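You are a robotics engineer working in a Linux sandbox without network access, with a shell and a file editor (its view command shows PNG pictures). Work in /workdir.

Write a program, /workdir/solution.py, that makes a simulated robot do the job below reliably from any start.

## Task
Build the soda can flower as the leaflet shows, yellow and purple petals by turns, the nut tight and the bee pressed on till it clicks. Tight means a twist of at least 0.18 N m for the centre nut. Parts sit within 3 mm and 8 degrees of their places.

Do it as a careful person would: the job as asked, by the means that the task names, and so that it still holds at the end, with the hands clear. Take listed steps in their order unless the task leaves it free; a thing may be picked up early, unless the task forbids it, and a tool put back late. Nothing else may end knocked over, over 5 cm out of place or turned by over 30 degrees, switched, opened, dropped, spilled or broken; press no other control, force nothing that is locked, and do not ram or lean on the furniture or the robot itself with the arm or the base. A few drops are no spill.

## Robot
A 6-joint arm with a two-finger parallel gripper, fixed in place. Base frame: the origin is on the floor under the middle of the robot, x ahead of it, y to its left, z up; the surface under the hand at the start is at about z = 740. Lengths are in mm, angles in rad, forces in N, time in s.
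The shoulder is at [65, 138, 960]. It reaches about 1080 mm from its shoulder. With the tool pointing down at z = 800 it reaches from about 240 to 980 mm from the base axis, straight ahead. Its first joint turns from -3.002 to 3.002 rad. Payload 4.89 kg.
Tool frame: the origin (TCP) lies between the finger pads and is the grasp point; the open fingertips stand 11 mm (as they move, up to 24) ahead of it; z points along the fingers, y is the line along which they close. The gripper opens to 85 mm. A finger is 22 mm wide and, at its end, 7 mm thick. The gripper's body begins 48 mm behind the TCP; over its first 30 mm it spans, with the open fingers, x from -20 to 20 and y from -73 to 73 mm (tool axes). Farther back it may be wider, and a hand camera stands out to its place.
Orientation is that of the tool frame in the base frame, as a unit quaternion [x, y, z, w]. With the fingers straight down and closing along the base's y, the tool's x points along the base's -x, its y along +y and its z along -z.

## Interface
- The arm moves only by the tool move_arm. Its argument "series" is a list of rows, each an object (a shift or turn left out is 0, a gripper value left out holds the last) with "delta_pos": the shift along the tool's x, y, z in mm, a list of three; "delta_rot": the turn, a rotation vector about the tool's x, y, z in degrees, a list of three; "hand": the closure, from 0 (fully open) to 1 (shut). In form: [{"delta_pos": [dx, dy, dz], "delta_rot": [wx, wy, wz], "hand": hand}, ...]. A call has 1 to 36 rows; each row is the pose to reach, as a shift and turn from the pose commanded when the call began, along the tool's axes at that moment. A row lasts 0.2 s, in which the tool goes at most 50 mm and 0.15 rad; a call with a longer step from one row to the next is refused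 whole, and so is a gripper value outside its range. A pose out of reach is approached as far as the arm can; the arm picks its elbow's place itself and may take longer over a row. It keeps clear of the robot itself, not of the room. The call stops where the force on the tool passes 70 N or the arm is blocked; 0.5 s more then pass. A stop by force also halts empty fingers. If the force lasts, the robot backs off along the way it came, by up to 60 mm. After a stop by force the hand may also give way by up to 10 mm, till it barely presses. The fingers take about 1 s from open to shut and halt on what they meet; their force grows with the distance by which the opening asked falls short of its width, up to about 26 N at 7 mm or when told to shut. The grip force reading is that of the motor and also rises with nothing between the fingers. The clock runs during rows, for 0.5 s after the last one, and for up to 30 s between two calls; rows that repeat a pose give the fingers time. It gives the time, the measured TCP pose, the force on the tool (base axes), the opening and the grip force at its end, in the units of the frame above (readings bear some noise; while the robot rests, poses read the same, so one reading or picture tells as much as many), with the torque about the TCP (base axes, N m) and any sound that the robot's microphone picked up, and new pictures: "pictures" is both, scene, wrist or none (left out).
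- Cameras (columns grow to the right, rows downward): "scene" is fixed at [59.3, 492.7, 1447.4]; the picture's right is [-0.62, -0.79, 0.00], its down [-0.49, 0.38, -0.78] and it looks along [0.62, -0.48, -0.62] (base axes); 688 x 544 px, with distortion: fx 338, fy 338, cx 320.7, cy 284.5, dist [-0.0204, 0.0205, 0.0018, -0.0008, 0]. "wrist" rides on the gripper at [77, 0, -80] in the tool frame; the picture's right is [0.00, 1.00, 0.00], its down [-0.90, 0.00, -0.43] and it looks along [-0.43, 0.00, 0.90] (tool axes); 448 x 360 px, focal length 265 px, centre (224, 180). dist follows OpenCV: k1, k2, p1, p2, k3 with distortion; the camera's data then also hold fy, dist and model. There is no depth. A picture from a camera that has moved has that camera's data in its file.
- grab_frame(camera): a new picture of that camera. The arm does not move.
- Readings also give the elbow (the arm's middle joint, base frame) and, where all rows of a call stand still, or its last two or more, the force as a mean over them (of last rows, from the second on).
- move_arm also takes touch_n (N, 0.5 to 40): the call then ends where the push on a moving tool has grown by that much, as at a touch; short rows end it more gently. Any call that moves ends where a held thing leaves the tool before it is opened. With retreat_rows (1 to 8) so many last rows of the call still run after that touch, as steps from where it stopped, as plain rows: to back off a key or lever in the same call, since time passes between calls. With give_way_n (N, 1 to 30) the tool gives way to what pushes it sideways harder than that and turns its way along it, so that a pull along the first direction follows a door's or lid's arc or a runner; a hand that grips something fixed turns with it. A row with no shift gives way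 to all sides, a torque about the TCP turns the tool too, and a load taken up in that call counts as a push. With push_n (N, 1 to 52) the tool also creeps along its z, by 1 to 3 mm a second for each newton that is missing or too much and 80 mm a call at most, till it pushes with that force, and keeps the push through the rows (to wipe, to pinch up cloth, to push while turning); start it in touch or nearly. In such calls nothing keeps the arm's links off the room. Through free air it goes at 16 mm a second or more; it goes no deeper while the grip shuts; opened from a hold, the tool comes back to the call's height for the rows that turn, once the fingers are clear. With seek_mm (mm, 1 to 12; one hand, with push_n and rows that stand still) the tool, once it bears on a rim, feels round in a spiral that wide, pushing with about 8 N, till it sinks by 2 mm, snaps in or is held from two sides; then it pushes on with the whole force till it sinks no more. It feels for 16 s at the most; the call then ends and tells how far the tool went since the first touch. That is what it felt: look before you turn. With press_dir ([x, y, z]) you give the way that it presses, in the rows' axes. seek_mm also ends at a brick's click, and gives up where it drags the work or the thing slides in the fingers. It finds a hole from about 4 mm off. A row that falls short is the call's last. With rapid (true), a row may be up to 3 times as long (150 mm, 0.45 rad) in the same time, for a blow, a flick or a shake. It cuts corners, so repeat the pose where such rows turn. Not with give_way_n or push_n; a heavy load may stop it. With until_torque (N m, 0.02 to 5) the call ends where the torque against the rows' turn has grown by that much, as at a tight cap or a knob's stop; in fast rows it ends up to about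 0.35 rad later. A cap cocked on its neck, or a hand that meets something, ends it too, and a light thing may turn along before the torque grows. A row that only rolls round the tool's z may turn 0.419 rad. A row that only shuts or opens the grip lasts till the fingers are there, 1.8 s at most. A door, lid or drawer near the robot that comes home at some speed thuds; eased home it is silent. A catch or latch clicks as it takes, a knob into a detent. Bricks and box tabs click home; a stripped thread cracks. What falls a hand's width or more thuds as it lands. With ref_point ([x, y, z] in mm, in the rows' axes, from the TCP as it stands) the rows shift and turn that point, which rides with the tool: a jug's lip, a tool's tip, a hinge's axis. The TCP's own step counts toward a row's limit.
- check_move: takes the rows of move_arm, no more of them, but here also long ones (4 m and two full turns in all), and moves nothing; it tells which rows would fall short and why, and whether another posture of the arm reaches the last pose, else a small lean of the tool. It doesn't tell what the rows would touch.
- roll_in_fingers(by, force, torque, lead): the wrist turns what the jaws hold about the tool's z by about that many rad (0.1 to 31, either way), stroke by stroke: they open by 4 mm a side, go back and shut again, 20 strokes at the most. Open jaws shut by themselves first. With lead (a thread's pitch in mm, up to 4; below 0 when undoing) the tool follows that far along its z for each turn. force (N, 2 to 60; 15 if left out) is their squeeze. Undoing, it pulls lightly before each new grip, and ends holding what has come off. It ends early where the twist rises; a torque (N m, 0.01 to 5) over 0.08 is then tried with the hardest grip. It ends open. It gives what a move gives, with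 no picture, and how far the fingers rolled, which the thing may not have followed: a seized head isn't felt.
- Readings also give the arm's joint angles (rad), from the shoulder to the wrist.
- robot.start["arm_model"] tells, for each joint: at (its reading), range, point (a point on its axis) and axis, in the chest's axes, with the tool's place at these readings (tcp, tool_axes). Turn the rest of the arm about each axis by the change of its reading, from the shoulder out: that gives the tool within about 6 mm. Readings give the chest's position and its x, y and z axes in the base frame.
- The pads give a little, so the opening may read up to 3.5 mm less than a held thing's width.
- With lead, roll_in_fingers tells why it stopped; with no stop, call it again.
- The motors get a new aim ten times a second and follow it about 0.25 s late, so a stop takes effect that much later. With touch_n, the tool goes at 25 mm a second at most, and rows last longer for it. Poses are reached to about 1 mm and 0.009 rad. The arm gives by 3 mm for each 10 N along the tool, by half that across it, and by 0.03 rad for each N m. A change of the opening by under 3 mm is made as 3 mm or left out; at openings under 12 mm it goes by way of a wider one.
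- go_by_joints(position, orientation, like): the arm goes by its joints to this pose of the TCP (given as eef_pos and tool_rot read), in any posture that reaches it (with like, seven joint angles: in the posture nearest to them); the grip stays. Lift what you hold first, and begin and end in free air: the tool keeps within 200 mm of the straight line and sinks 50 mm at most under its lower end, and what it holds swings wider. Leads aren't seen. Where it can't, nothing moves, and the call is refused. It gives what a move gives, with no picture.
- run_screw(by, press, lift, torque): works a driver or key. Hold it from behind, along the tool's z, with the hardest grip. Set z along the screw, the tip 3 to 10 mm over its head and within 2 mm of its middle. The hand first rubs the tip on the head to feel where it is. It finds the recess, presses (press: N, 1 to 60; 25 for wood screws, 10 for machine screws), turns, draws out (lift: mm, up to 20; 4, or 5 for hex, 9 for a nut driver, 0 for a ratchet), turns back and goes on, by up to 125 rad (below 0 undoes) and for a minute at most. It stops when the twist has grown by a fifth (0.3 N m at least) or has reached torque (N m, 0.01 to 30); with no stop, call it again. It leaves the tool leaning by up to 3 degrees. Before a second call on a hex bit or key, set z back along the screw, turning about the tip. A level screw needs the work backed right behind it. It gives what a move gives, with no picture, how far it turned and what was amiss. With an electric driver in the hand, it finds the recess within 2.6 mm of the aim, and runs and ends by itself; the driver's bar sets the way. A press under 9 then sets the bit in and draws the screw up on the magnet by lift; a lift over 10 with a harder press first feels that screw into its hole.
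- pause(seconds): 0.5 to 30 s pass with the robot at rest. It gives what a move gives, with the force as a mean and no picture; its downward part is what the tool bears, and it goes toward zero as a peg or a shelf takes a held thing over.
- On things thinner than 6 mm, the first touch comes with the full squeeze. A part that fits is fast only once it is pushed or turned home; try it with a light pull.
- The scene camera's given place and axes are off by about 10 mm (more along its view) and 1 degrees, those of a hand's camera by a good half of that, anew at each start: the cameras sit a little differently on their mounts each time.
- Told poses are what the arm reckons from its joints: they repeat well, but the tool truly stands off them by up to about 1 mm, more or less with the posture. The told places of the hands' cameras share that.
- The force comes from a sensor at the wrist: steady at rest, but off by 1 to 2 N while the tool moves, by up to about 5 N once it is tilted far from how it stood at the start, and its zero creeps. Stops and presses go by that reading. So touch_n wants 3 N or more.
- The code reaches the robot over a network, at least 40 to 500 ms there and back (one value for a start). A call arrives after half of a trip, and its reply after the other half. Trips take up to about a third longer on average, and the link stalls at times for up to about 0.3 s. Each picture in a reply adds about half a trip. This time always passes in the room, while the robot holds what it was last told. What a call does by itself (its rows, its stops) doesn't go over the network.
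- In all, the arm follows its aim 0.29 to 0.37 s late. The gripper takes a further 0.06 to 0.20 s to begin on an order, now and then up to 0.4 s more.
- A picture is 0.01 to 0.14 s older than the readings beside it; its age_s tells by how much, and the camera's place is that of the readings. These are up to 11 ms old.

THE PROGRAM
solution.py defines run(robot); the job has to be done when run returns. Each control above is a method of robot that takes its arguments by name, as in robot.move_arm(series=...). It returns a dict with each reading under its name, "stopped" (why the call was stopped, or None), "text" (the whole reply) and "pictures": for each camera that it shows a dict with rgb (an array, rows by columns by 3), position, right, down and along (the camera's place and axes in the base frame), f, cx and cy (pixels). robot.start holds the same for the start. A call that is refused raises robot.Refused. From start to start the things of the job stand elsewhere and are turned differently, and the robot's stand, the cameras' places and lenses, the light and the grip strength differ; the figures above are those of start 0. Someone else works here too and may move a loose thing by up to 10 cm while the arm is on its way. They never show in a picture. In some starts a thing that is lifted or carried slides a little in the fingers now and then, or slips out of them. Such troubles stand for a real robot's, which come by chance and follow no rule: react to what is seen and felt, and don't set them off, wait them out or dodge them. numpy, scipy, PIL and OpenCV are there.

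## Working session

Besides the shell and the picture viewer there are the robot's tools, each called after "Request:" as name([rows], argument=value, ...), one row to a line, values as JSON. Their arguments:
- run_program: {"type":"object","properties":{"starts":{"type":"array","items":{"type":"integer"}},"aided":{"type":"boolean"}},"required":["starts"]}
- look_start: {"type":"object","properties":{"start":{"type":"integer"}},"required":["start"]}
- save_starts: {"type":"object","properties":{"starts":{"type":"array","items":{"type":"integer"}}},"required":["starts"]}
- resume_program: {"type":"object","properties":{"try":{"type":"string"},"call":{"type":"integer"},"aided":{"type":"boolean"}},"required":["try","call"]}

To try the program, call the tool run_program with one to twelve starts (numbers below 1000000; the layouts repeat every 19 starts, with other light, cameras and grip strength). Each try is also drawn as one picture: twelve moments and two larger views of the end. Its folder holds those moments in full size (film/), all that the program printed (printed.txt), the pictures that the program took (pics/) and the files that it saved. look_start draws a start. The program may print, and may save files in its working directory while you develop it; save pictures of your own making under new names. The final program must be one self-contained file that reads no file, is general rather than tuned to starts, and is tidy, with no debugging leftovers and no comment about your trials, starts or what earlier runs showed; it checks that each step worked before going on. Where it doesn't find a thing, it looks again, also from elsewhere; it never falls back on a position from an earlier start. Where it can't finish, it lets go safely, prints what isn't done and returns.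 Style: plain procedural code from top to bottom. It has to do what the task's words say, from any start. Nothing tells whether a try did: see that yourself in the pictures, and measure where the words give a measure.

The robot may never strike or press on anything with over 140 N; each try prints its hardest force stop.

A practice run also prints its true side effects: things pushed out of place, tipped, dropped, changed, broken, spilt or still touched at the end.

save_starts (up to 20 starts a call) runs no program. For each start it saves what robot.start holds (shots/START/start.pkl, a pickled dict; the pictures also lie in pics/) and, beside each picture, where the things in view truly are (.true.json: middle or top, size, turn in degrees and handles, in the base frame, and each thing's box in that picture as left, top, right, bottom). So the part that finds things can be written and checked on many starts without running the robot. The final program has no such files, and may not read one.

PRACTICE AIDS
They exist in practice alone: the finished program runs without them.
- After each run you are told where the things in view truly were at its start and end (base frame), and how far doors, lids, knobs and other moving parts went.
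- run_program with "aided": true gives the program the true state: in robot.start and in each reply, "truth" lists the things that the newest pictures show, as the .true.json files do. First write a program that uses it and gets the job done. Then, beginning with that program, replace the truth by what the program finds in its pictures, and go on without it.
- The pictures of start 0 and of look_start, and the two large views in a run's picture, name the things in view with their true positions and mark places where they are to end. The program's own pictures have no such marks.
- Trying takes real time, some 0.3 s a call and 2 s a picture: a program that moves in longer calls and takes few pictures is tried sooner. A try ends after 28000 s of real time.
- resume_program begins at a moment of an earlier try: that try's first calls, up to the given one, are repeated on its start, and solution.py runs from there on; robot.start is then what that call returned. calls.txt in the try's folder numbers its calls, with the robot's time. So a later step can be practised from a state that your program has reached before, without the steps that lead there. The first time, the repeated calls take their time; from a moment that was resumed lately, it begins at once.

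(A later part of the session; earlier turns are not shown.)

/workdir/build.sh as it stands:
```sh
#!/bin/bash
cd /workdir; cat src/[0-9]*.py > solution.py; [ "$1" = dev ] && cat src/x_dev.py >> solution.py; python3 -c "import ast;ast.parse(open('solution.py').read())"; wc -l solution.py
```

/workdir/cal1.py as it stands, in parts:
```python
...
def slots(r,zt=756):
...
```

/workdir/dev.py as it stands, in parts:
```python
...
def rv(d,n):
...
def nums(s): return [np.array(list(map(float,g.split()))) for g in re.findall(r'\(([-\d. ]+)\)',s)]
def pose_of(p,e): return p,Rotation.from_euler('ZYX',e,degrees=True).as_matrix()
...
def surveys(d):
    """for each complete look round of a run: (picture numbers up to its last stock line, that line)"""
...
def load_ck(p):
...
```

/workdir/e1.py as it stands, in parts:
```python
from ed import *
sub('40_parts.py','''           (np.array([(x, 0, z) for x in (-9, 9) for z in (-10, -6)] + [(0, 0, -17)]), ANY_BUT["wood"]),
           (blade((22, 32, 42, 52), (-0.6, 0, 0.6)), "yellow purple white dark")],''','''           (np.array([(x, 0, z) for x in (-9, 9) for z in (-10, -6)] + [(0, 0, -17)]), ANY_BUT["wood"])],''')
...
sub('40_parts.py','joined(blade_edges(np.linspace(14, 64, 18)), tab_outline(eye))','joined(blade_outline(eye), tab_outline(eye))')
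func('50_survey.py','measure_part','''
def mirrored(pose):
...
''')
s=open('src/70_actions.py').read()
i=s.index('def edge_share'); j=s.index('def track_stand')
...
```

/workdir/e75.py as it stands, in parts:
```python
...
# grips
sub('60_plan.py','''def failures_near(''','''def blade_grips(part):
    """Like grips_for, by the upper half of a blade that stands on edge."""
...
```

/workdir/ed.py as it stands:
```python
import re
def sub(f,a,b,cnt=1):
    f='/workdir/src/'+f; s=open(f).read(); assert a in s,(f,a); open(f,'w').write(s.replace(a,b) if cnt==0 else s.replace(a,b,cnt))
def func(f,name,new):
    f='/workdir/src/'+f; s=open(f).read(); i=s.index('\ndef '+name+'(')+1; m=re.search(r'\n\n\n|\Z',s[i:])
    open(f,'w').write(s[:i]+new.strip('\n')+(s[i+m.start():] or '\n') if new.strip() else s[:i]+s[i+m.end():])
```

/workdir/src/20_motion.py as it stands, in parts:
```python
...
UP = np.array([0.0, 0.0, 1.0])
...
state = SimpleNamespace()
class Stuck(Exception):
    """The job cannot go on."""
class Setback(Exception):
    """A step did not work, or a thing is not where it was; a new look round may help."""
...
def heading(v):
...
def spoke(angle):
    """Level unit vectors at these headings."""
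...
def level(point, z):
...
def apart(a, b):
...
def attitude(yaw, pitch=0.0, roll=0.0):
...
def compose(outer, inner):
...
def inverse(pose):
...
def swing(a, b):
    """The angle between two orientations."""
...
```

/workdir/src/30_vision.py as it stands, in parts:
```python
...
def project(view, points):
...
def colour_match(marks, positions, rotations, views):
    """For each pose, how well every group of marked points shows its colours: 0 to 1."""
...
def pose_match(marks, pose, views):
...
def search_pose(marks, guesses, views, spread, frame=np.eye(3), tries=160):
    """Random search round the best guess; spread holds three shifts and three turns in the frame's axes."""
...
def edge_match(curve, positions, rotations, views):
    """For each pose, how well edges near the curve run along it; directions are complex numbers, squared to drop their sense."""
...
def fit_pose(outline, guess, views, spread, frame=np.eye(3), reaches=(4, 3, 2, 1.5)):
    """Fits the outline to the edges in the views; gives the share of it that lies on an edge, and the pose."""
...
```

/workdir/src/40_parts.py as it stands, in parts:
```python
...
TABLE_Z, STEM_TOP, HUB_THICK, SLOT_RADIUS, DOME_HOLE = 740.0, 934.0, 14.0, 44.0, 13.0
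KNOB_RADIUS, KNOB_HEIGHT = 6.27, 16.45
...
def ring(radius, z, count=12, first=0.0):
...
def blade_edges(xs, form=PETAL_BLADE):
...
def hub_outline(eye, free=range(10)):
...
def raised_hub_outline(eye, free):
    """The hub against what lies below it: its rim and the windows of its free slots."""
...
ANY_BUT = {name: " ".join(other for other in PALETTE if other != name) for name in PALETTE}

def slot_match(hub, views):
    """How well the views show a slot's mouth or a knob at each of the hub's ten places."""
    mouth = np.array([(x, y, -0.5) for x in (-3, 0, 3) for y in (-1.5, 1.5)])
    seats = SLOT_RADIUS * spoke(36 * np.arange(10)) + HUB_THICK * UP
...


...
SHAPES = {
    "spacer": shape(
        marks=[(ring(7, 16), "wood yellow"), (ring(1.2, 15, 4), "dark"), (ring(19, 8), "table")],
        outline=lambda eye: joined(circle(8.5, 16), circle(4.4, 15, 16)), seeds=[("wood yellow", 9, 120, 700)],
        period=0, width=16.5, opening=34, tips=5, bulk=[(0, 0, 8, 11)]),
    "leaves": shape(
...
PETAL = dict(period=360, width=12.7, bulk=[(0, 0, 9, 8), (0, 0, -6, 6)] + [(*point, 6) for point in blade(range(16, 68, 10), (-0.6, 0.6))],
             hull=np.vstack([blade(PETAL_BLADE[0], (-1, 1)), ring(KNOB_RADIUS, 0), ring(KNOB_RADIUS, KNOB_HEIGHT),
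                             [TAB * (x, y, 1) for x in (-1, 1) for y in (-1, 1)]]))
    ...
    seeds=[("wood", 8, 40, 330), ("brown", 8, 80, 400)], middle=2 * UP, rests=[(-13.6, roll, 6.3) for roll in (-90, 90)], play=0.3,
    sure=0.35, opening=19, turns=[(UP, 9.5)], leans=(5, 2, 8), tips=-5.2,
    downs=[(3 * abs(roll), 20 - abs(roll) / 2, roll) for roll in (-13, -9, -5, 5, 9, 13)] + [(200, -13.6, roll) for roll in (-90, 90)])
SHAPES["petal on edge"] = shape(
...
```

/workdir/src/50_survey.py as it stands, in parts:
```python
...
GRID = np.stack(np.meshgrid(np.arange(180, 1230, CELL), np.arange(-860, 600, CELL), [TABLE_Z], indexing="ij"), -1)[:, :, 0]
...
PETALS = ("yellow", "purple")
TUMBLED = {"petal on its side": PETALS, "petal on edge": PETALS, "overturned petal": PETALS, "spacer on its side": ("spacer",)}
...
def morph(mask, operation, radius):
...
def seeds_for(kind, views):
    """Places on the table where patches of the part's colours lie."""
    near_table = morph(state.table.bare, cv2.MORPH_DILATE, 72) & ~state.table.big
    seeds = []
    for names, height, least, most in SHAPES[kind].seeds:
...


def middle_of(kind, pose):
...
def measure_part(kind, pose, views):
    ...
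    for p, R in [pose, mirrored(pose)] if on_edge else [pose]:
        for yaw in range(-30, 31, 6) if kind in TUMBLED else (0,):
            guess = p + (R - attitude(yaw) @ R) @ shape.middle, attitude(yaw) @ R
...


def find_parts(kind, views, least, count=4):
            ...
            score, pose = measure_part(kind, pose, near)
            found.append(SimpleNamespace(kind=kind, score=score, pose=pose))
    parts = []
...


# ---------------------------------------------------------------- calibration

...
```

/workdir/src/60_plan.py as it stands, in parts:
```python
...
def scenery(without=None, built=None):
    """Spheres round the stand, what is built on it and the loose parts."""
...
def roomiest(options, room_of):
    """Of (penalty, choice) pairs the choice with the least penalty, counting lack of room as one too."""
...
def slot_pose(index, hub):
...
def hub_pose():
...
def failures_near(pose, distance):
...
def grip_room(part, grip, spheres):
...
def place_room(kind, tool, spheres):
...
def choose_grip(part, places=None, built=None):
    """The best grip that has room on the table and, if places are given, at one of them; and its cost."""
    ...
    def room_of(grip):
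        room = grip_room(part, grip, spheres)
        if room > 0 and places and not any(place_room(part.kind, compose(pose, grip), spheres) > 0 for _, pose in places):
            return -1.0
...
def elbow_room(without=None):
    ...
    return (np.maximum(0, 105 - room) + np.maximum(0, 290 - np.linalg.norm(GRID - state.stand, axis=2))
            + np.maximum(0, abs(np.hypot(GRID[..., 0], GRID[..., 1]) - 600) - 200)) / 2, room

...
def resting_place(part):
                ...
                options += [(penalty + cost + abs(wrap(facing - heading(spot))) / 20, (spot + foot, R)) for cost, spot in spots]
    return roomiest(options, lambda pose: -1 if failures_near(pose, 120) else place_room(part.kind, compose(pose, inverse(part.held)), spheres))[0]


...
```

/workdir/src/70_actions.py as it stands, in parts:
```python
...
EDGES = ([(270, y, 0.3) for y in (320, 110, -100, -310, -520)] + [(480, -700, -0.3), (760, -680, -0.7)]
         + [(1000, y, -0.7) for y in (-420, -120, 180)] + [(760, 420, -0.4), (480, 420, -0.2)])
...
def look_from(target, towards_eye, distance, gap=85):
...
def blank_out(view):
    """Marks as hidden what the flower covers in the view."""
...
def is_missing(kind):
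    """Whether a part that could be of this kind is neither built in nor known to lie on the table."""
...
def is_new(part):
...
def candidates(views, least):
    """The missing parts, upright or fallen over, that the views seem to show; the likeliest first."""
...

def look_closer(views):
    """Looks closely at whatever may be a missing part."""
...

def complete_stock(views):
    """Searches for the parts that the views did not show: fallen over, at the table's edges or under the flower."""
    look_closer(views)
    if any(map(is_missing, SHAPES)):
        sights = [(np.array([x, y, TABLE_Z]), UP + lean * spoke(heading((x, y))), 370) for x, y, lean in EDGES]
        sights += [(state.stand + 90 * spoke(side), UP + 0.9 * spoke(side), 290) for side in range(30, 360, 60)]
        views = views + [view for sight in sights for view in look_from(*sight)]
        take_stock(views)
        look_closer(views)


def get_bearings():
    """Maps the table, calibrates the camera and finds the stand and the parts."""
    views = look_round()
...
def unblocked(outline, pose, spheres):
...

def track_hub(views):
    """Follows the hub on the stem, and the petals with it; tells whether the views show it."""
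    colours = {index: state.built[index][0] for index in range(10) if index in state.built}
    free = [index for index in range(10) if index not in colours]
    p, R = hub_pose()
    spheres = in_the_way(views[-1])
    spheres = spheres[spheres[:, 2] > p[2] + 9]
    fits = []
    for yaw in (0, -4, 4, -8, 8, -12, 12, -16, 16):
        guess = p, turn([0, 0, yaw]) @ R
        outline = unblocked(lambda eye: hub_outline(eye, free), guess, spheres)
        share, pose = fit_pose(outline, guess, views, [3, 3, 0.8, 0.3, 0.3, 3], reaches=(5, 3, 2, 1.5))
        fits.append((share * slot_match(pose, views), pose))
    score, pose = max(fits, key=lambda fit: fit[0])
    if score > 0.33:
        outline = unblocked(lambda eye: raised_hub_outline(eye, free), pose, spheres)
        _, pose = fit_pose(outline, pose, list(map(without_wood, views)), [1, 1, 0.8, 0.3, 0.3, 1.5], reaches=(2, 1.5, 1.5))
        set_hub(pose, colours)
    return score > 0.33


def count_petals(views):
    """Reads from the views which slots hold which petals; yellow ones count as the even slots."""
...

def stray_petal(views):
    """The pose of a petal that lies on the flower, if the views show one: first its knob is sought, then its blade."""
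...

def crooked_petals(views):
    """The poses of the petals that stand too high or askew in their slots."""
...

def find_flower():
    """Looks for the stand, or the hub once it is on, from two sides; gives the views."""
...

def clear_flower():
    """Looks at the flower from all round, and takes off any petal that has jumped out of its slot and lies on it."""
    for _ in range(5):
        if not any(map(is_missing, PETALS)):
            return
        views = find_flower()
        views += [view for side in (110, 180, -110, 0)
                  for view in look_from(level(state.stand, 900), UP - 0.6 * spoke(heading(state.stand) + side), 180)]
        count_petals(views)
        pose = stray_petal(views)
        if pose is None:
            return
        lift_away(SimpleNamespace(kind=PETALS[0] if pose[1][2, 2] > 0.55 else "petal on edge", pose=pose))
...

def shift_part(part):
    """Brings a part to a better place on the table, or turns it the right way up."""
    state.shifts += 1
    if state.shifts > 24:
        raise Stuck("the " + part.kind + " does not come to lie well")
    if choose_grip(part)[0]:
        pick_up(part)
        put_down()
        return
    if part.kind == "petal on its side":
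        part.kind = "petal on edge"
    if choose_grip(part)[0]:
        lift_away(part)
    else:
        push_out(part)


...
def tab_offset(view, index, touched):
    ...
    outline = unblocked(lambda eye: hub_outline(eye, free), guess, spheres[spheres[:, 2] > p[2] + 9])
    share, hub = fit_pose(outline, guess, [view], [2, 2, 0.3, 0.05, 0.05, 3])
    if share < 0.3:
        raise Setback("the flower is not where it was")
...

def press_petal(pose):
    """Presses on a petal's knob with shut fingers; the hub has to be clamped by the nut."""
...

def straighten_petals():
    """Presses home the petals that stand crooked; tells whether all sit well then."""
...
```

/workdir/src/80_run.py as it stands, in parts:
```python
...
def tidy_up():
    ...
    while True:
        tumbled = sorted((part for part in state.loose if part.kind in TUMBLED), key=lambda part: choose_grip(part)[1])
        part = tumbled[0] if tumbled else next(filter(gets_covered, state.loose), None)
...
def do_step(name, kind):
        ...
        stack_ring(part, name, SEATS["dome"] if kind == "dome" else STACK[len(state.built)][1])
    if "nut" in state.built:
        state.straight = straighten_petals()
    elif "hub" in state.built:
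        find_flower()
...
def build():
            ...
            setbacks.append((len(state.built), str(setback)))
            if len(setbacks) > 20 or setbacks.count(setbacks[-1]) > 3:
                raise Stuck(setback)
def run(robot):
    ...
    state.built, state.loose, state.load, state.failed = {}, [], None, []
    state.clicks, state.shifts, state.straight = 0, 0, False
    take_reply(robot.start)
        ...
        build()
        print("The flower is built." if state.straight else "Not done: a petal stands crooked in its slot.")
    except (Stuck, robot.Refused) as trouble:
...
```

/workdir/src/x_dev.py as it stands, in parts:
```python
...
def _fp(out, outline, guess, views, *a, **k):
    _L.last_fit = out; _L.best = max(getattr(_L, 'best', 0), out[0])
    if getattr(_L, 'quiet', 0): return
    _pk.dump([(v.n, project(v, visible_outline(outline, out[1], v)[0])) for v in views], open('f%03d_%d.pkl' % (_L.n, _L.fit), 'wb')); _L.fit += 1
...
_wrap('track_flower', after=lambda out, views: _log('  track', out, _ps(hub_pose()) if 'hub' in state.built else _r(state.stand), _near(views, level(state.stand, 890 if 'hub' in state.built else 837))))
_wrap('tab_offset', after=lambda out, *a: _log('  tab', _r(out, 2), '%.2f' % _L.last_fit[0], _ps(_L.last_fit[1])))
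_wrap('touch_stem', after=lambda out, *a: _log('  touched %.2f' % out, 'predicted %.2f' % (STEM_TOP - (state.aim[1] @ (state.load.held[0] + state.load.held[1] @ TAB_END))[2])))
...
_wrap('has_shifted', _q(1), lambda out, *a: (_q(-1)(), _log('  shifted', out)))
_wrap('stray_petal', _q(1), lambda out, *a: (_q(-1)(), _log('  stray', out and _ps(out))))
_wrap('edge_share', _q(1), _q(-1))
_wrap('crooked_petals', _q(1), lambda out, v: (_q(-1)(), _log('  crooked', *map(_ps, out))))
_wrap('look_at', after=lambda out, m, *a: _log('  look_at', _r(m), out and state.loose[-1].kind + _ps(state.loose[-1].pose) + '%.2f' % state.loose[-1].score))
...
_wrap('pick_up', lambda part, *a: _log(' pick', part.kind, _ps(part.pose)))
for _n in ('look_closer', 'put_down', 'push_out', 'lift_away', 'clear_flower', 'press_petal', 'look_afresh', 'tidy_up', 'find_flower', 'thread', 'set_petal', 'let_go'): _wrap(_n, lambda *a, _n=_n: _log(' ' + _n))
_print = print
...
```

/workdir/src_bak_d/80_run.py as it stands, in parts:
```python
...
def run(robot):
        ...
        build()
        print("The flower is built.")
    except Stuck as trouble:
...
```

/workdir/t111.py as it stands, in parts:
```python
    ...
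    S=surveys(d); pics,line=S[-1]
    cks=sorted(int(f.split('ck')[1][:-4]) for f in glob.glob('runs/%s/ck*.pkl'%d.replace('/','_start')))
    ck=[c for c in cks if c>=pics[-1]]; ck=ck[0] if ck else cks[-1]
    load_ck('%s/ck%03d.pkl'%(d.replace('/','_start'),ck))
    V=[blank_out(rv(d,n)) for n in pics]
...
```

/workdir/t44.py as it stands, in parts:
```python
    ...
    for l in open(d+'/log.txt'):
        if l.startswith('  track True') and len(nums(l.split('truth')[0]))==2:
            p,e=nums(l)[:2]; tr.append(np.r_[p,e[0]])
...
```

```bash
cd /workdir && cat > e2.py <<'E'
from ed import *
sub('50_survey.py','range(-30, 31, 6) if','range(-24, 25, 8) if')
sub('50_survey.py','found.append(SimpleNamespace(kind=kind, score=score, pose=pose))','found.append(SimpleNamespace(kind=kind, score=score, pose=pose, stray=False))')
sub('50_survey.py','''    near_table = morph(state.table.bare, cv2.MORPH_DILATE, 72) & ~state.table.big
''','''    near_table = morph(state.table.bare, cv2.MORPH_DILATE, 72) & ~state.table.big & (state.table.top | (kind not in TUMBLED))
''')
sub('50_survey.py','''# ---------------------------------------------------------------- calibration''','''def knobs_among(spots, views, size):
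    """The middles of the brown lumps of about this size among the points, the clearest first."""
    browns = colour_match([(size * np.vstack([np.eye(3), -np.eye(3)]), "brown black")], spots, np.eye(3)[None], views)
    spots, browns, knobs = spots[browns > 0.4], browns[browns > 0.4], []
    browns = browns * colour_match([(ring(16, 0, 8), ANY_BUT["brown"].replace("black", ""))], spots, np.eye(3)[None], views)
    while len(knobs) < 30 and browns.any():
        distances = np.linalg.norm(spots - spots[browns.argmax()], axis=1)
        knobs.append(spots[(distances < 8) & (browns > 0.9 * browns.max())].mean(0))
        browns = browns * (distances > 10)
    return knobs


def petal_among(spots, views, known):
    """A petal that lies anyhow with its knob among the points, if the views show one; known are the feet of the other petals."""
    turns = np.array([attitude(yaw, pitch, roll) for yaw in range(0, 360, 6) for pitch in range(-62, 50, 8) for roll in range(-170, 180, 20)])
    fits = []
    for knob in knobs_among(spots, views, 4.5)[:4]:
        feet = knob - KNOB_HEIGHT / 2 * turns[:, :, 2]
        sunken = feet[:, 2] + (turns[:, 2] @ PETAL["hull"].T).min(1) < TABLE_Z - 5
        likely = np.argsort(sunken - edge_match(blade_edges(np.arange(16, 66, 5.0)), feet, turns, views))[:33]
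        fits += [fit_pose(whole_petal_outline, (feet[index], turns[index]), views, [2, 2, 2, 5, 5, 5]) for index in likely]
    fits = [(share, pose) for share, pose in fits if share > 0.55 and all(np.linalg.norm(pose[0] - foot) > 8 for foot in known)]
    if not fits:
        return None
    share, pose = max(fits, key=lambda fit: fit[0])
    kind = PETALS[0] if pose[1][2, 2] > 0.55 else "petal on edge" if pose[1][2, 2] > -0.7 else "overturned petal"
    return SimpleNamespace(kind=kind, score=share, pose=pose, stray=True)


# ---------------------------------------------------------------- calibration''')

func('70_actions.py','look_at','''
def stray_petal(middle, reach, heights, views):
    """A petal that lies anyhow round this place, clear of all that is known."""
    spheres = scenery()
    spheres = spheres[np.linalg.norm(spheres[:, :2] - middle[:2], axis=1) < 1.5 * reach + 20]
    across = np.arange(-reach, reach + 1, 2.0)
    spots = middle + np.stack(np.meshgrid(across, across, heights), -1).reshape(-1, 3)
    for sphere in spheres:
        spots = spots[np.linalg.norm(spots - sphere[:3], axis=1) > sphere[3] + 2.5]
    known = [part.pose[0] for part in state.loose] + [pose[0] + state.stand for _, pose in state.built.values()]
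    return petal_among(spots, views, known)


def look_at(middle, away, within=50):
    """Looks closely at a place on the table, from all round if need be; tells whether a missing part lies there."""
    views = []
    for sides in ((-35, 35), (130, -130)):
        views += [blank_out(view) for side in sides for view in look_from(middle, UP + 0.7 * spoke(away + side), 180)]
        found = [part for part in candidates(views, 1) if apart(middle_of(part.kind, part.pose), middle) < within]
        if found:
            break
    if not found and len(views) > 2 and any(map(is_missing, PETALS)):
        found = list(filter(None, [stray_petal(level(middle, TABLE_Z), within + 10, range(6, 46, 2), views)]))
    state.loose += found[:1]
    if not found:
        state.failed.append((middle, np.eye(3)))
    return bool(found)
''')
func('70_actions.py','look_closer','''
def looks_in_vain(point):
    return failures_near((point, np.eye(3)), 25)


def look_closer(views):
    """Looks closely at whatever may be a missing part."""
    for likely in sorted(candidates(views, 0.6), key=lambda part: looks_in_vain(middle_of(part.kind, part.pose)))[:7]:
        if is_missing(likely.kind) and is_new(likely):
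            look_at(middle_of(likely.kind, likely.pose), heading(likely.pose[1][:, 2]))


def look_for_knobs(views):
    """Looks closely at the brown lumps on the table that belong to nothing known."""
    open_table = morph(state.table.bare, cv2.MORPH_CLOSE, 45) & ~morph(state.table.big, cv2.MORPH_ERODE, 6)
    open_table &= np.linalg.norm(GRID - state.stand, axis=2) > 66
    knobs = knobs_among(np.vstack([GRID[open_table] + z * UP for z in (7, 15, 23, 31)]), views, 2)
    knobs = [knob for knob in knobs if all(apart(knob, part.pose[0]) > 14 for part in state.loose)]
    for knob in sorted(knobs, key=looks_in_vain)[:6]:
        if any(map(is_missing, PETALS)):
            look_at(knob, heading(knob - state.stand))
''')
func('70_actions.py','complete_stock','''
def complete_stock(views):
    """Searches for the parts that the views did not show: fallen over, on the flower, under it or at the table's edges."""
    look_closer(views)
    if "hub" in state.built:
        clear_flower()
    if any(map(is_missing, SHAPES)):
        sights = [(np.array([x, y, TABLE_Z]), UP + lean * spoke(heading((x, y))), 370) for x, y, lean in EDGES]
        sights += [(state.stand + 90 * spoke(side), UP + 0.9 * spoke(side), 290) for side in range(30, 360, 60)]
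        views = [blank_out(view) for sight in sights for view in look_from(*sight)] + views
        look_closer(views)
        look_for_knobs(views)
''')
s=open('src/70_actions.py').read()
i=s.index('def stray_petal(views)'); j=s.index('def crooked_petals')
open('src/70_actions.py','w').write(s[:i]+s[j:])
E
python3 e2.py; grep -n "take_stock(views)" src/*.py
```

```text
src/70_actions.py:70:def take_stock(views):
src/70_actions.py:161:        take_stock(views)
src/80_run.py:71:        take_stock(views)
```

```bash
cd /workdir && cat > e3.py <<'E'
from ed import *
sub('40_parts.py','leans=(5, 2, 8)','leans=(8, 5, 2)')
sub('40_parts.py','downs=[(3 * abs(roll), 20','downs=[(abs(roll / 3) ** 3, 20')
sub('60_plan.py','abs(np.hypot(GRID[..., 0], GRID[..., 1]) - 600) - 200)','abs(np.hypot(GRID[..., 0], GRID[..., 1]) - 620) - 170)')
sub('60_plan.py','''    return roomiest(options, lambda pose: -1 if failures_near(pose, 120) else place_room(part.kind, compose(pose, inverse(part.held)), spheres))[0]
''','''
    def room_of(pose):
        room = -1 if failures_near(pose, 120) else place_room(part.kind, compose(pose, inverse(part.held)), spheres)
        on_its_side = TUMBLED.get(part.kind) == PETALS and pose[1][2, 2] < 0.7
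        return -1 if room > 0 and on_its_side and choose_grip(SimpleNamespace(kind="petal on its side", pose=pose))[1] > 40 else room

    return roomiest(options, room_of)[0]
''')
sub('60_plan.py','''        room = grip_room(part, grip, spheres)
        if room > 0 and places''','''        room = grip_room(part, grip, spheres) if failures_near(compose(part.pose, grip), 10) < 2 else -1.0
        if room > 0 and places''')
func('70_actions.py','track_hub','''
def track_hub(views):
    """Follows the hub on the stem, and the petals with it; tells whether the views show it."""
    colours = {index: state.built[index][0] for index in range(10) if index in state.built}
    free = [index for index in range(10) if index not in colours]
    p, R = hub_pose()
    spheres, fits = in_the_way(views[-1]), []
    spheres = spheres[spheres[:, 2] > p[2] + 9]
    for shifts in ([0 * UP], ring(5, 0, 6)):
        for guess in [(p + shift, attitude(yaw) @ R) for shift in shifts for yaw in range(-16, 17, 4)]:
            outline = unblocked(lambda eye: hub_outline(eye, free), guess, spheres)
            share, pose = fit_pose(outline, guess, views, [3, 3, 0.8, 0.3, 0.3, 3], reaches=(5, 3, 2, 1.5))
            fits.append((share * slot_match(pose, views), pose))
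        score, pose = max(fits, key=lambda fit: fit[0])
        if score > 0.33:
            outline = unblocked(lambda eye: raised_hub_outline(eye, free), pose, spheres)
            _, pose = fit_pose(outline, pose, list(map(without_wood, views)), [1, 1, 0.8, 0.3, 0.3, 1.5], reaches=(2, 1.5, 1.5))
            set_hub(pose, colours)
            return True
    return False
''')
func('70_actions.py','crooked_petals','')
func('70_actions.py','count_petals','''
def is_crooked(seat, views):
    """Whether the views show the petal at this seat too high or askew."""
    guesses = [compose(seat, (z * UP, attitude(0, pitch))) for z, pitch in ((0, 2), (4, 10), (7, 18), (2, -6), (3, -14), (5, -22), (7, -30))]
    share, pose = max((fit_pose(petal_outline, guess, views, [0.5, 0.5, 2, 1.5, 4, 2], seat[1]) for guess in guesses), key=lambda fit: fit[0])
    return share < 0.4 or pose[0][2] - seat[0][2] > 2.6 or swing(pose[1], seat[1]) > 7.5


def count_petals(views):
    """Reads from the views which slots hold which petals; yellow ones count as the even slots.

    Once the nut clamps the hub, so that a petal can be drawn out safely, a crooked one does not count.
    """
    hub, colours = hub_pose(), {}
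    for index in range(10):
        seats = [compose(slot_pose(index, hub), (z * UP, attitude(0, pitch))) for z, pitch in ((0, 4), (5, 11))]
        score, colour = max((pose_match(SHAPES[colour].marks[:2], seat, views), colour) for colour in PETALS for seat in seats)
        if score > 0.55 and not ("nut" in state.built and is_crooked(slot_pose(index, hub), views)):
            colours[index] = colour
    if sum(colour != PETALS[index % 2] for index, colour in colours.items()) > len(colours) / 2:
        hub, colours = (hub[0], hub[1] @ attitude(36)), {(index - 1) % 10: colour for index, colour in colours.items()}
    set_hub(hub, colours)
''')
func('70_actions.py','find_flower','''
def find_flower(all_round=False):
    """Looks for the stand, or the hub once it is on, and counts the petals; gives the views."""
    kind = "hub" if "hub" in state.built else "stand"
    height, distance, marks = (894, 190, HUB_FROM_AFAR) if kind == "hub" else (850, 250, SHAPES[kind].marks)

    def look(sides, lean, distance):
        return [view for side in sides for view in look_from(level(state.stand, height), UP - lean * spoke(heading(state.stand) + side), distance)]

    for _ in range(3):
        views = look((-50, 50), 0.5, distance)
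        if views and track_flower(views):
            if all_round or "nut" in state.built:
                views += look((110, 180, -110, 0), 0.6, distance)
                track_flower(views)
            if kind == "hub":
                count_petals(views)
            return views
        wide = look([0], 0.3, 310)
        foot = hub_pose()[0] if kind == "hub" else state.stand
        guesses = [(foot + [x, y, 0], np.eye(3)) for x in range(-130, 131, 5) for y in range(-130, 131, 5)]
        if wide:
            state.stand = level(search_pose(marks, guesses, wide, [3, 3, 0, 0, 0, 0])[1][0], TABLE_Z)
    raise Setback("the " + kind + " is not to be found")
''')
sub('40_parts.py','''

def slot_match(''','''
HUB_FROM_AFAR = [(np.vstack([ring(33, 14), ring(50, 14, 10, 18)]), "wood"), (ring(62, 14, 20), ANY_BUT["wood"])]


def slot_match(''')
func('70_actions.py','clear_flower','''
def clear_flower():
    """Takes off any petal that has jumped out of its slot and lies on the flower, or is jammed in it."""
    for _ in range(5):
        if not any(map(is_missing, PETALS)):
            return
        views = find_flower(all_round=True)
        petal = any(map(is_missing, PETALS)) and stray_petal(hub_pose()[0], 64, range(20, 43, 2), views)
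        if not petal:
            return
        lift_away(petal)
''')
func('70_actions.py','shift_part','''
def shift_part(part):
    """Brings a part to a better place on the table, or turns it the right way up."""
    state.shifts += 1
    if state.shifts > 90:
        raise Stuck("the " + part.kind + " does not come to lie well")
    if part.kind == "petal on its side" and not choose_grip(part)[0]:
        part.kind, part.stray = "petal on edge", True
    if not choose_grip(part)[0]:
        push_out(part)
    elif part.stray:
        lift_away(part)
    else:
        pick_up(part)
        put_down()
''')
sub('70_actions.py','''    share, hub = fit_pose(outline, guess, [view], [2, 2, 0.3, 0.05, 0.05, 3])
''','''    fits = [fit_pose(outline, (p, attitude(yaw) @ R), [view], [2, 2, 0.3, 0.05, 0.05, 3]) for yaw in (0, -1, 1, -2, 2)]
    share, hub = max(fits, key=lambda fit: fit[0])
''')
func('70_actions.py','press_petal','')
func('70_actions.py','straighten_petals','')
sub('80_run.py','''    if "nut" in state.built:
        state.straight = straighten_petals()
    elif "hub" in state.built:''','''    if "hub" in state.built:''')
sub('80_run.py','''        if "hub" in state.built:
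            clear_flower()
''','')
sub('80_run.py','if part.kind in TUMBLED), key','if part.kind in TUMBLED or part.stray), key')
sub('80_run.py','len(setbacks) > 20 or setbacks.count(setbacks[-1]) > 3','len(setbacks) > 40 or setbacks.count(setbacks[-1]) > 6')
sub('80_run.py','''    state.clicks, state.shifts, state.straight = 0, 0, False''','''    state.clicks, state.shifts = 0, 0''')
sub('80_run.py','''print("The flower is built." if state.straight else "Not done: a petal stands crooked in its slot.")''','''print("The flower is built.")''')
sub('x_dev.py',"_log('  stray', out and _ps(out))","_log('  stray', out and out.kind + _ps(out.pose) + '%.2f' % out.score)")
sub('x_dev.py',"""_wrap('crooked_petals', _q(1), lambda out, v: (_q(-1)(), _log('  crooked', *map(_ps, out))))""",
"""def _cb(*a): _q(1)(); _L.best = 0
def _ca(out, seat, v): _q(-1)(); _log('  crooked', out, '%.2f dz %.1f swing %.1f' % (_L.best_fit[0], _L.best_fit[1][0][2] - seat[0][2], swing(_L.best_fit[1][1], seat[1])))
_wrap('is_crooked', _cb, _ca)""")
sub('x_dev.py',"_L.last_fit = out; _L.best = max(getattr(_L, 'best', 0), out[0])","""_L.last_fit = out
    if out[0] >= getattr(_L, 'best', 0): _L.best, _L.best_fit = out[0], out""")
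sub('x_dev.py',"""_wrap('tab_offset', after=lambda out, *a: _log('  tab', _r(out, 2), '%.2f' % _L.last_fit[0], _ps(_L.last_fit[1])))""","""_wrap('tab_offset', lambda *a: setattr(_L, 'best', 0), lambda out, *a: _log('  tab', _r(out, 2), '%.2f' % _L.best_fit[0], _ps(_L.best_fit[1])))""")
sub('x_dev.py',"'clear_flower', 'press_petal', ","'clear_flower', 'look_for_knobs', ")
sub('x_dev.py',"_wrap(_n, lambda *a, _n=_n: _log(' ' + _n))","_wrap(_n, lambda *a, _n=_n, **k: _log(' ' + _n))")
E
python3 e3.py && ./build.sh dev && python3 -c "import solution" && grep -n "track\|wide\|PIC" runs/068_start78/log.txt | tail -24 | cut -c1-130
```

```text
2139 solution.py
1608:    #861 2080s move  (469.2 -320.2 1036.1) (-0 12 0) F (-1.4 -0.6 0.3) g 85.1 PIC 
1609:    #862 2082s move  (470.0 -519.6 1036.5) (-0 12 0) F (-1.6 -0.7 -0.2) g 85.1 PIC 
1610:    #863 2084s move  (630.1 -518.5 1035.7) (0 12 0) F (-1.7 -0.7 -0.5) g 85.1 PIC 
1611:    #864 2086s move  (628.7 -319.4 1035.6) (0 12 -0) F (-1.5 -1.3 -0.2) g 85.1 PIC 
1612:    #865 2088s move  (629.1 -120.3 1035.0) (-0 12 -0) F (-1.7 -1.1 0.2) g 85.1 PIC 
1613:    #866 2091s move  (628.8 80.2 1035.2) (-0 12 -0) F (-1.6 -0.7 -0.2) g 85.1 PIC 
1614:    #867 2093s move  (628.7 280.1 1035.3) (-0 12 -0) F (-1.1 -1.0 0.4) g 85.1 PIC 
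1615:    #868 2095s move  (770.7 280.0 1054.1) (0 -3 0) F (-1.1 0.0 -0.2) g 85.1 PIC 
1616:    #869 2097s move  (781.2 79.9 1053.9) (0 -3 0) F (0.0 -0.4 0.3) g 85.1 PIC 
1617:    #870 2099s move  (780.8 -119.7 1053.9) (0 -3 0) F (-0.8 -0.5 0.1) g 85.1 PIC 
1618:    #871 2101s move  (771.1 -319.7 1054.5) (0 -3 0) F (-0.8 -0.5 -0.2) g 85.1 PIC 
1619:    #872 2103s move  (747.2 -519.9 1061.9) (-0 -8 0) F (0.4 0.3 0.1) g 85.1 PIC 
1621:    #873 2107s move  (971.4 -95.8 978.9) (-60 -18 -0) F (-1.0 1.5 -0.4) g 85.1 PIC 
1622:    #874 2111s move  (961.7 -146.4 979.1) (40 -18 -0) F (0.4 -0.8 0.0) g 85.1 PIC 
1623:  track False (986.6 -124.1 879.0)(24.3 0.0 0.0) 
1624:    #875 2114s move  (910.2 -124.5 1086.7) (0 -6 -0) F (0.3 -0.1 -0.3) g 85.1 PIC 
1625:    #876 2117s move  (951.7 -121.1 979.2) (-60 -18 -0) F (-1.0 1.0 -0.5) g 85.1 PIC 
1626:    #877 2122s move  (942.5 -171.4 979.9) (40 -18 0) F (0.0 -0.8 0.3) g 85.1 PIC 
1627:  track False (967.7 -149.6 879.0)(24.3 0.0 0.0) 
1628:    #878 2125s move  (890.8 -149.6 1086.3) (0 -6 0) F (-0.4 -0.5 -0.7) g 85.1 PIC 
1629:    #879 2128s move  (968.3 -82.3 979.4) (-60 -18 0) F (-0.8 1.4 -0.4) g 85.1 PIC 
1630:    #880 2132s move  (959.4 -131.9 979.7) (40 -18 -0) F (0.7 -0.2 -0.3) g 85.1 PIC 
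1631:  track False (984.7 -110.8 879.0)(24.3 0.0 0.0) 
1632:    #881 2135s move  (908.3 -111.3 1086.5) (-0 -6 0) F (-0.7 0.0 -0.1) g 85.1 PIC 
```

```bash
cd /workdir && cat > e4.py <<'E'
from ed import *
func('70_actions.py','find_flower','''
def find_flower(all_round=False):
    """Looks for the stand, or the hub once it is on, and counts the petals; gives the views."""
    kind, known = "hub" if "hub" in state.built else "stand", state.stand
    height, distance, marks = (894, 190, HUB_FROM_AFAR) if kind == "hub" else (850, 250, SHAPES[kind].marks)

    def look(sides, lean, distance):
        return [view for side in sides for view in look_from(level(state.stand, height), UP - lean * spoke(heading(state.stand) + side), distance)]

    for side in (0, -60, 60):
        views = look((side - 50, side + 50), 0.5, distance)
        if views and track_flower(views):
            if all_round or "nut" in state.built:
                views += look((side + 110, side + 180, side - 110, side), 0.6, distance)
                track_flower(views)
            if kind == "hub":
                count_petals(views)
            return views
        state.stand = known
        wide, foot = look([side], 0.3, 310), hub_pose()[0] if kind == "hub" else known
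        guesses = [(foot + [x, y, 0], np.eye(3)) for x in range(-130, 131, 5) for y in range(-130, 131, 5)]
        if wide:
            state.stand = level(search_pose(marks, guesses, wide, [3, 3, 0, 0, 0, 0])[1][0], TABLE_Z)
    state.stand = known
    raise Setback("the " + kind + " is not to be found")
''')
E
python3 e4.py
cat > t114.py <<'E'
from dev import *
for d in sorted(glob.glob('runs/06[28]_start*')):
    dd=d[5:].replace('_start','/'); S=surveys(dd)
    cks=sorted(int(f.split('ck')[1][:-4]) for f in glob.glob(d+'/ck*.pkl'))
    for pics,line in S[1:][-1:]:
        ck=[c for c in cks if c>=pics[-1]]; ck=ck[0] if ck else cks[-1]
        load_ck('%s/ck%03d.pkl'%(d[5:],ck))
        if 'hub' not in state.built: continue
        p=hub_pose()[0]; V=[rv(dd,n) for n in pics[:15]]
        V=sorted(V,key=lambda v:np.linalg.norm(project(v,p)-[224,150]))[:2]
        s=''
        for v in V:
          for marks in (HUB_FROM_AFAR,SHAPES['hub'].marks[::2]):
            g=[(p+[x+62,y-41,0],np.eye(3)) for x in range(-130,131,5) for y in range(-130,131,5)]
            sc,f=search_pose(marks,g,[v],[3,3,0,0,0,0]); s+=' %.2f %5.1f'%(sc,apart(f[0],p))
          s+=' |'
        print(dd,len(state.built),s)
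E
python3 t114.py
```

```text
062/57 13  0.89   3.2 1.00 169.1 | 0.92   0.6 1.00 182.6 |
062/58 16  0.93   2.3 1.00 171.3 | 0.87  17.5 0.98   3.3 |
062/59 11  0.95   4.5 0.96 169.3 | 0.91   1.6 0.93  21.8 |
062/64 18  0.88   2.5 1.00 157.5 | 0.81   3.9 0.98 151.2 |
062/68 11  0.84  19.2 0.96 196.6 | 0.76  20.3 0.84   6.6 |
062/71 12  1.00   1.1 1.00   4.2 | 1.00   3.5 1.00   5.1 |
062/74 10  0.95   3.6 1.00 176.2 | 0.91   4.6 0.95   7.1 |
068/76 13  1.00   2.4 1.00   4.3 | 1.00   3.5 1.00 183.1 |
068/77 10  1.00   3.6 1.00 175.8 | 0.98   1.5 0.98   8.6 |
068/78 16  0.86   7.4 1.00 171.4 | 0.73  21.9 0.88 187.3 |
068/79 11  0.94   1.4 1.00   7.2 | 0.89   2.8 1.00 129.8 |
068/81 13  1.00   3.2 1.00   5.6 | 0.97   3.8 0.97   1.4 |
068/82 18  0.82   2.4 1.00 165.0 | 0.81   1.2 0.85  72.2 |
068/85 9  1.00   2.9 1.00   7.7 | 0.98   5.5 1.00   8.0 |
068/86 12  0.93   4.8 1.00 164.2 | 0.95   6.0 1.00 234.1 |
```

```bash
cd /workdir && python3 - <<'E'
from ed import *
sub('70_actions.py','search_pose(marks, guesses, wide, [3','search_pose(marks, guesses, wide + views, [3')
E
cat > t115.py <<'E'
from dev import *
for d in sorted(glob.glob('runs/06[28]_start*')):
    dd=d[5:].replace('_start','/'); L=open(d+'/log.txt').read().split('\n'); pics=[]; done=0
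    cks=sorted(int(f.split('ck')[1][:-4]) for f in glob.glob(d+'/ck*.pkl'))
    for i,l in enumerate(L):
        if l.startswith('    #') and 'PIC' in l: pics.append(int(l.split()[0][1:]))
        if l.startswith('  stray') and (done<1 or 'None' not in l and done<3):
            done+=1
            ck=[c for c in cks if c<=pics[-1]][-1]; load_ck('%s/ck%03d.pkl'%(d[5:],ck))
            V=[rv(dd,n) for n in pics[-6:]]; state.load=None
            tr=[x for x in L[:i] if x.startswith('  track True')][-1]; g=nums(tr); set_hub(pose_of(*g[:2]),{})
            ok=track_hub(V); count_petals(V); t=time.time()
            p=stray_petal(hub_pose()[0],64,range(20,43,2),V)
            cr=''
            for k in range(10):
                if k in state.built:
                    seat=slot_pose(k,hub_pose())
                    G=[compose(seat,(z*UP,attitude(0,pitch))) for z,pitch in ((0, 2), (4, 10), (7, 18), (2, -6), (3, -14), (5, -22), (7, -30))]
                    sh,f=max((fit_pose(petal_outline,q,V,[0.5,0.5,2,1.5,4,2],seat[1]) for q in G),key=lambda f:f[0])
                    cr+=' %.2f/%.1f/%.0f'%(sh,f[0][2]-seat[0][2],swing(f[1],seat[1]))
            print(dd,pics[-1],l[7:45],'|',p and (p.kind,p.pose[0].round(),round(p.score,2)),'%.1fs'%(time.time()-t),cr)
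E
python3 t115.py
```

```text
068/77 458  None | None 6.9s  0.98/0.6/5 0.96/0.4/5 0.91/-0.1/1
068/79 631  (701.6 -19.0 899.6)(50.5 -21.8 90.7) | ('petal on edge', array([702., -19., 900.]), np.float64(0.72)) 7.2s  0.69/0.5/5 0.91/0.6/5 0.94/0.5/2 0.96/0.4/5
068/86 849  (892.2 -107.3 900.1)(143.5 -14.1 -90. | ('petal on edge', array([ 892., -107.,  900.]), np.float64(0.73)) 7.8s  0.87/0.8/5 0.90/0.6/5 0.91/0.7/5 0.92/0.2/1 0.91/0.2/2
```

```bash
cd /workdir && ./build.sh dev && python3 -c "import solution" && rm -rf src_bak_g && cp -r src src_bak_g
```

```text
2140 solution.py
```

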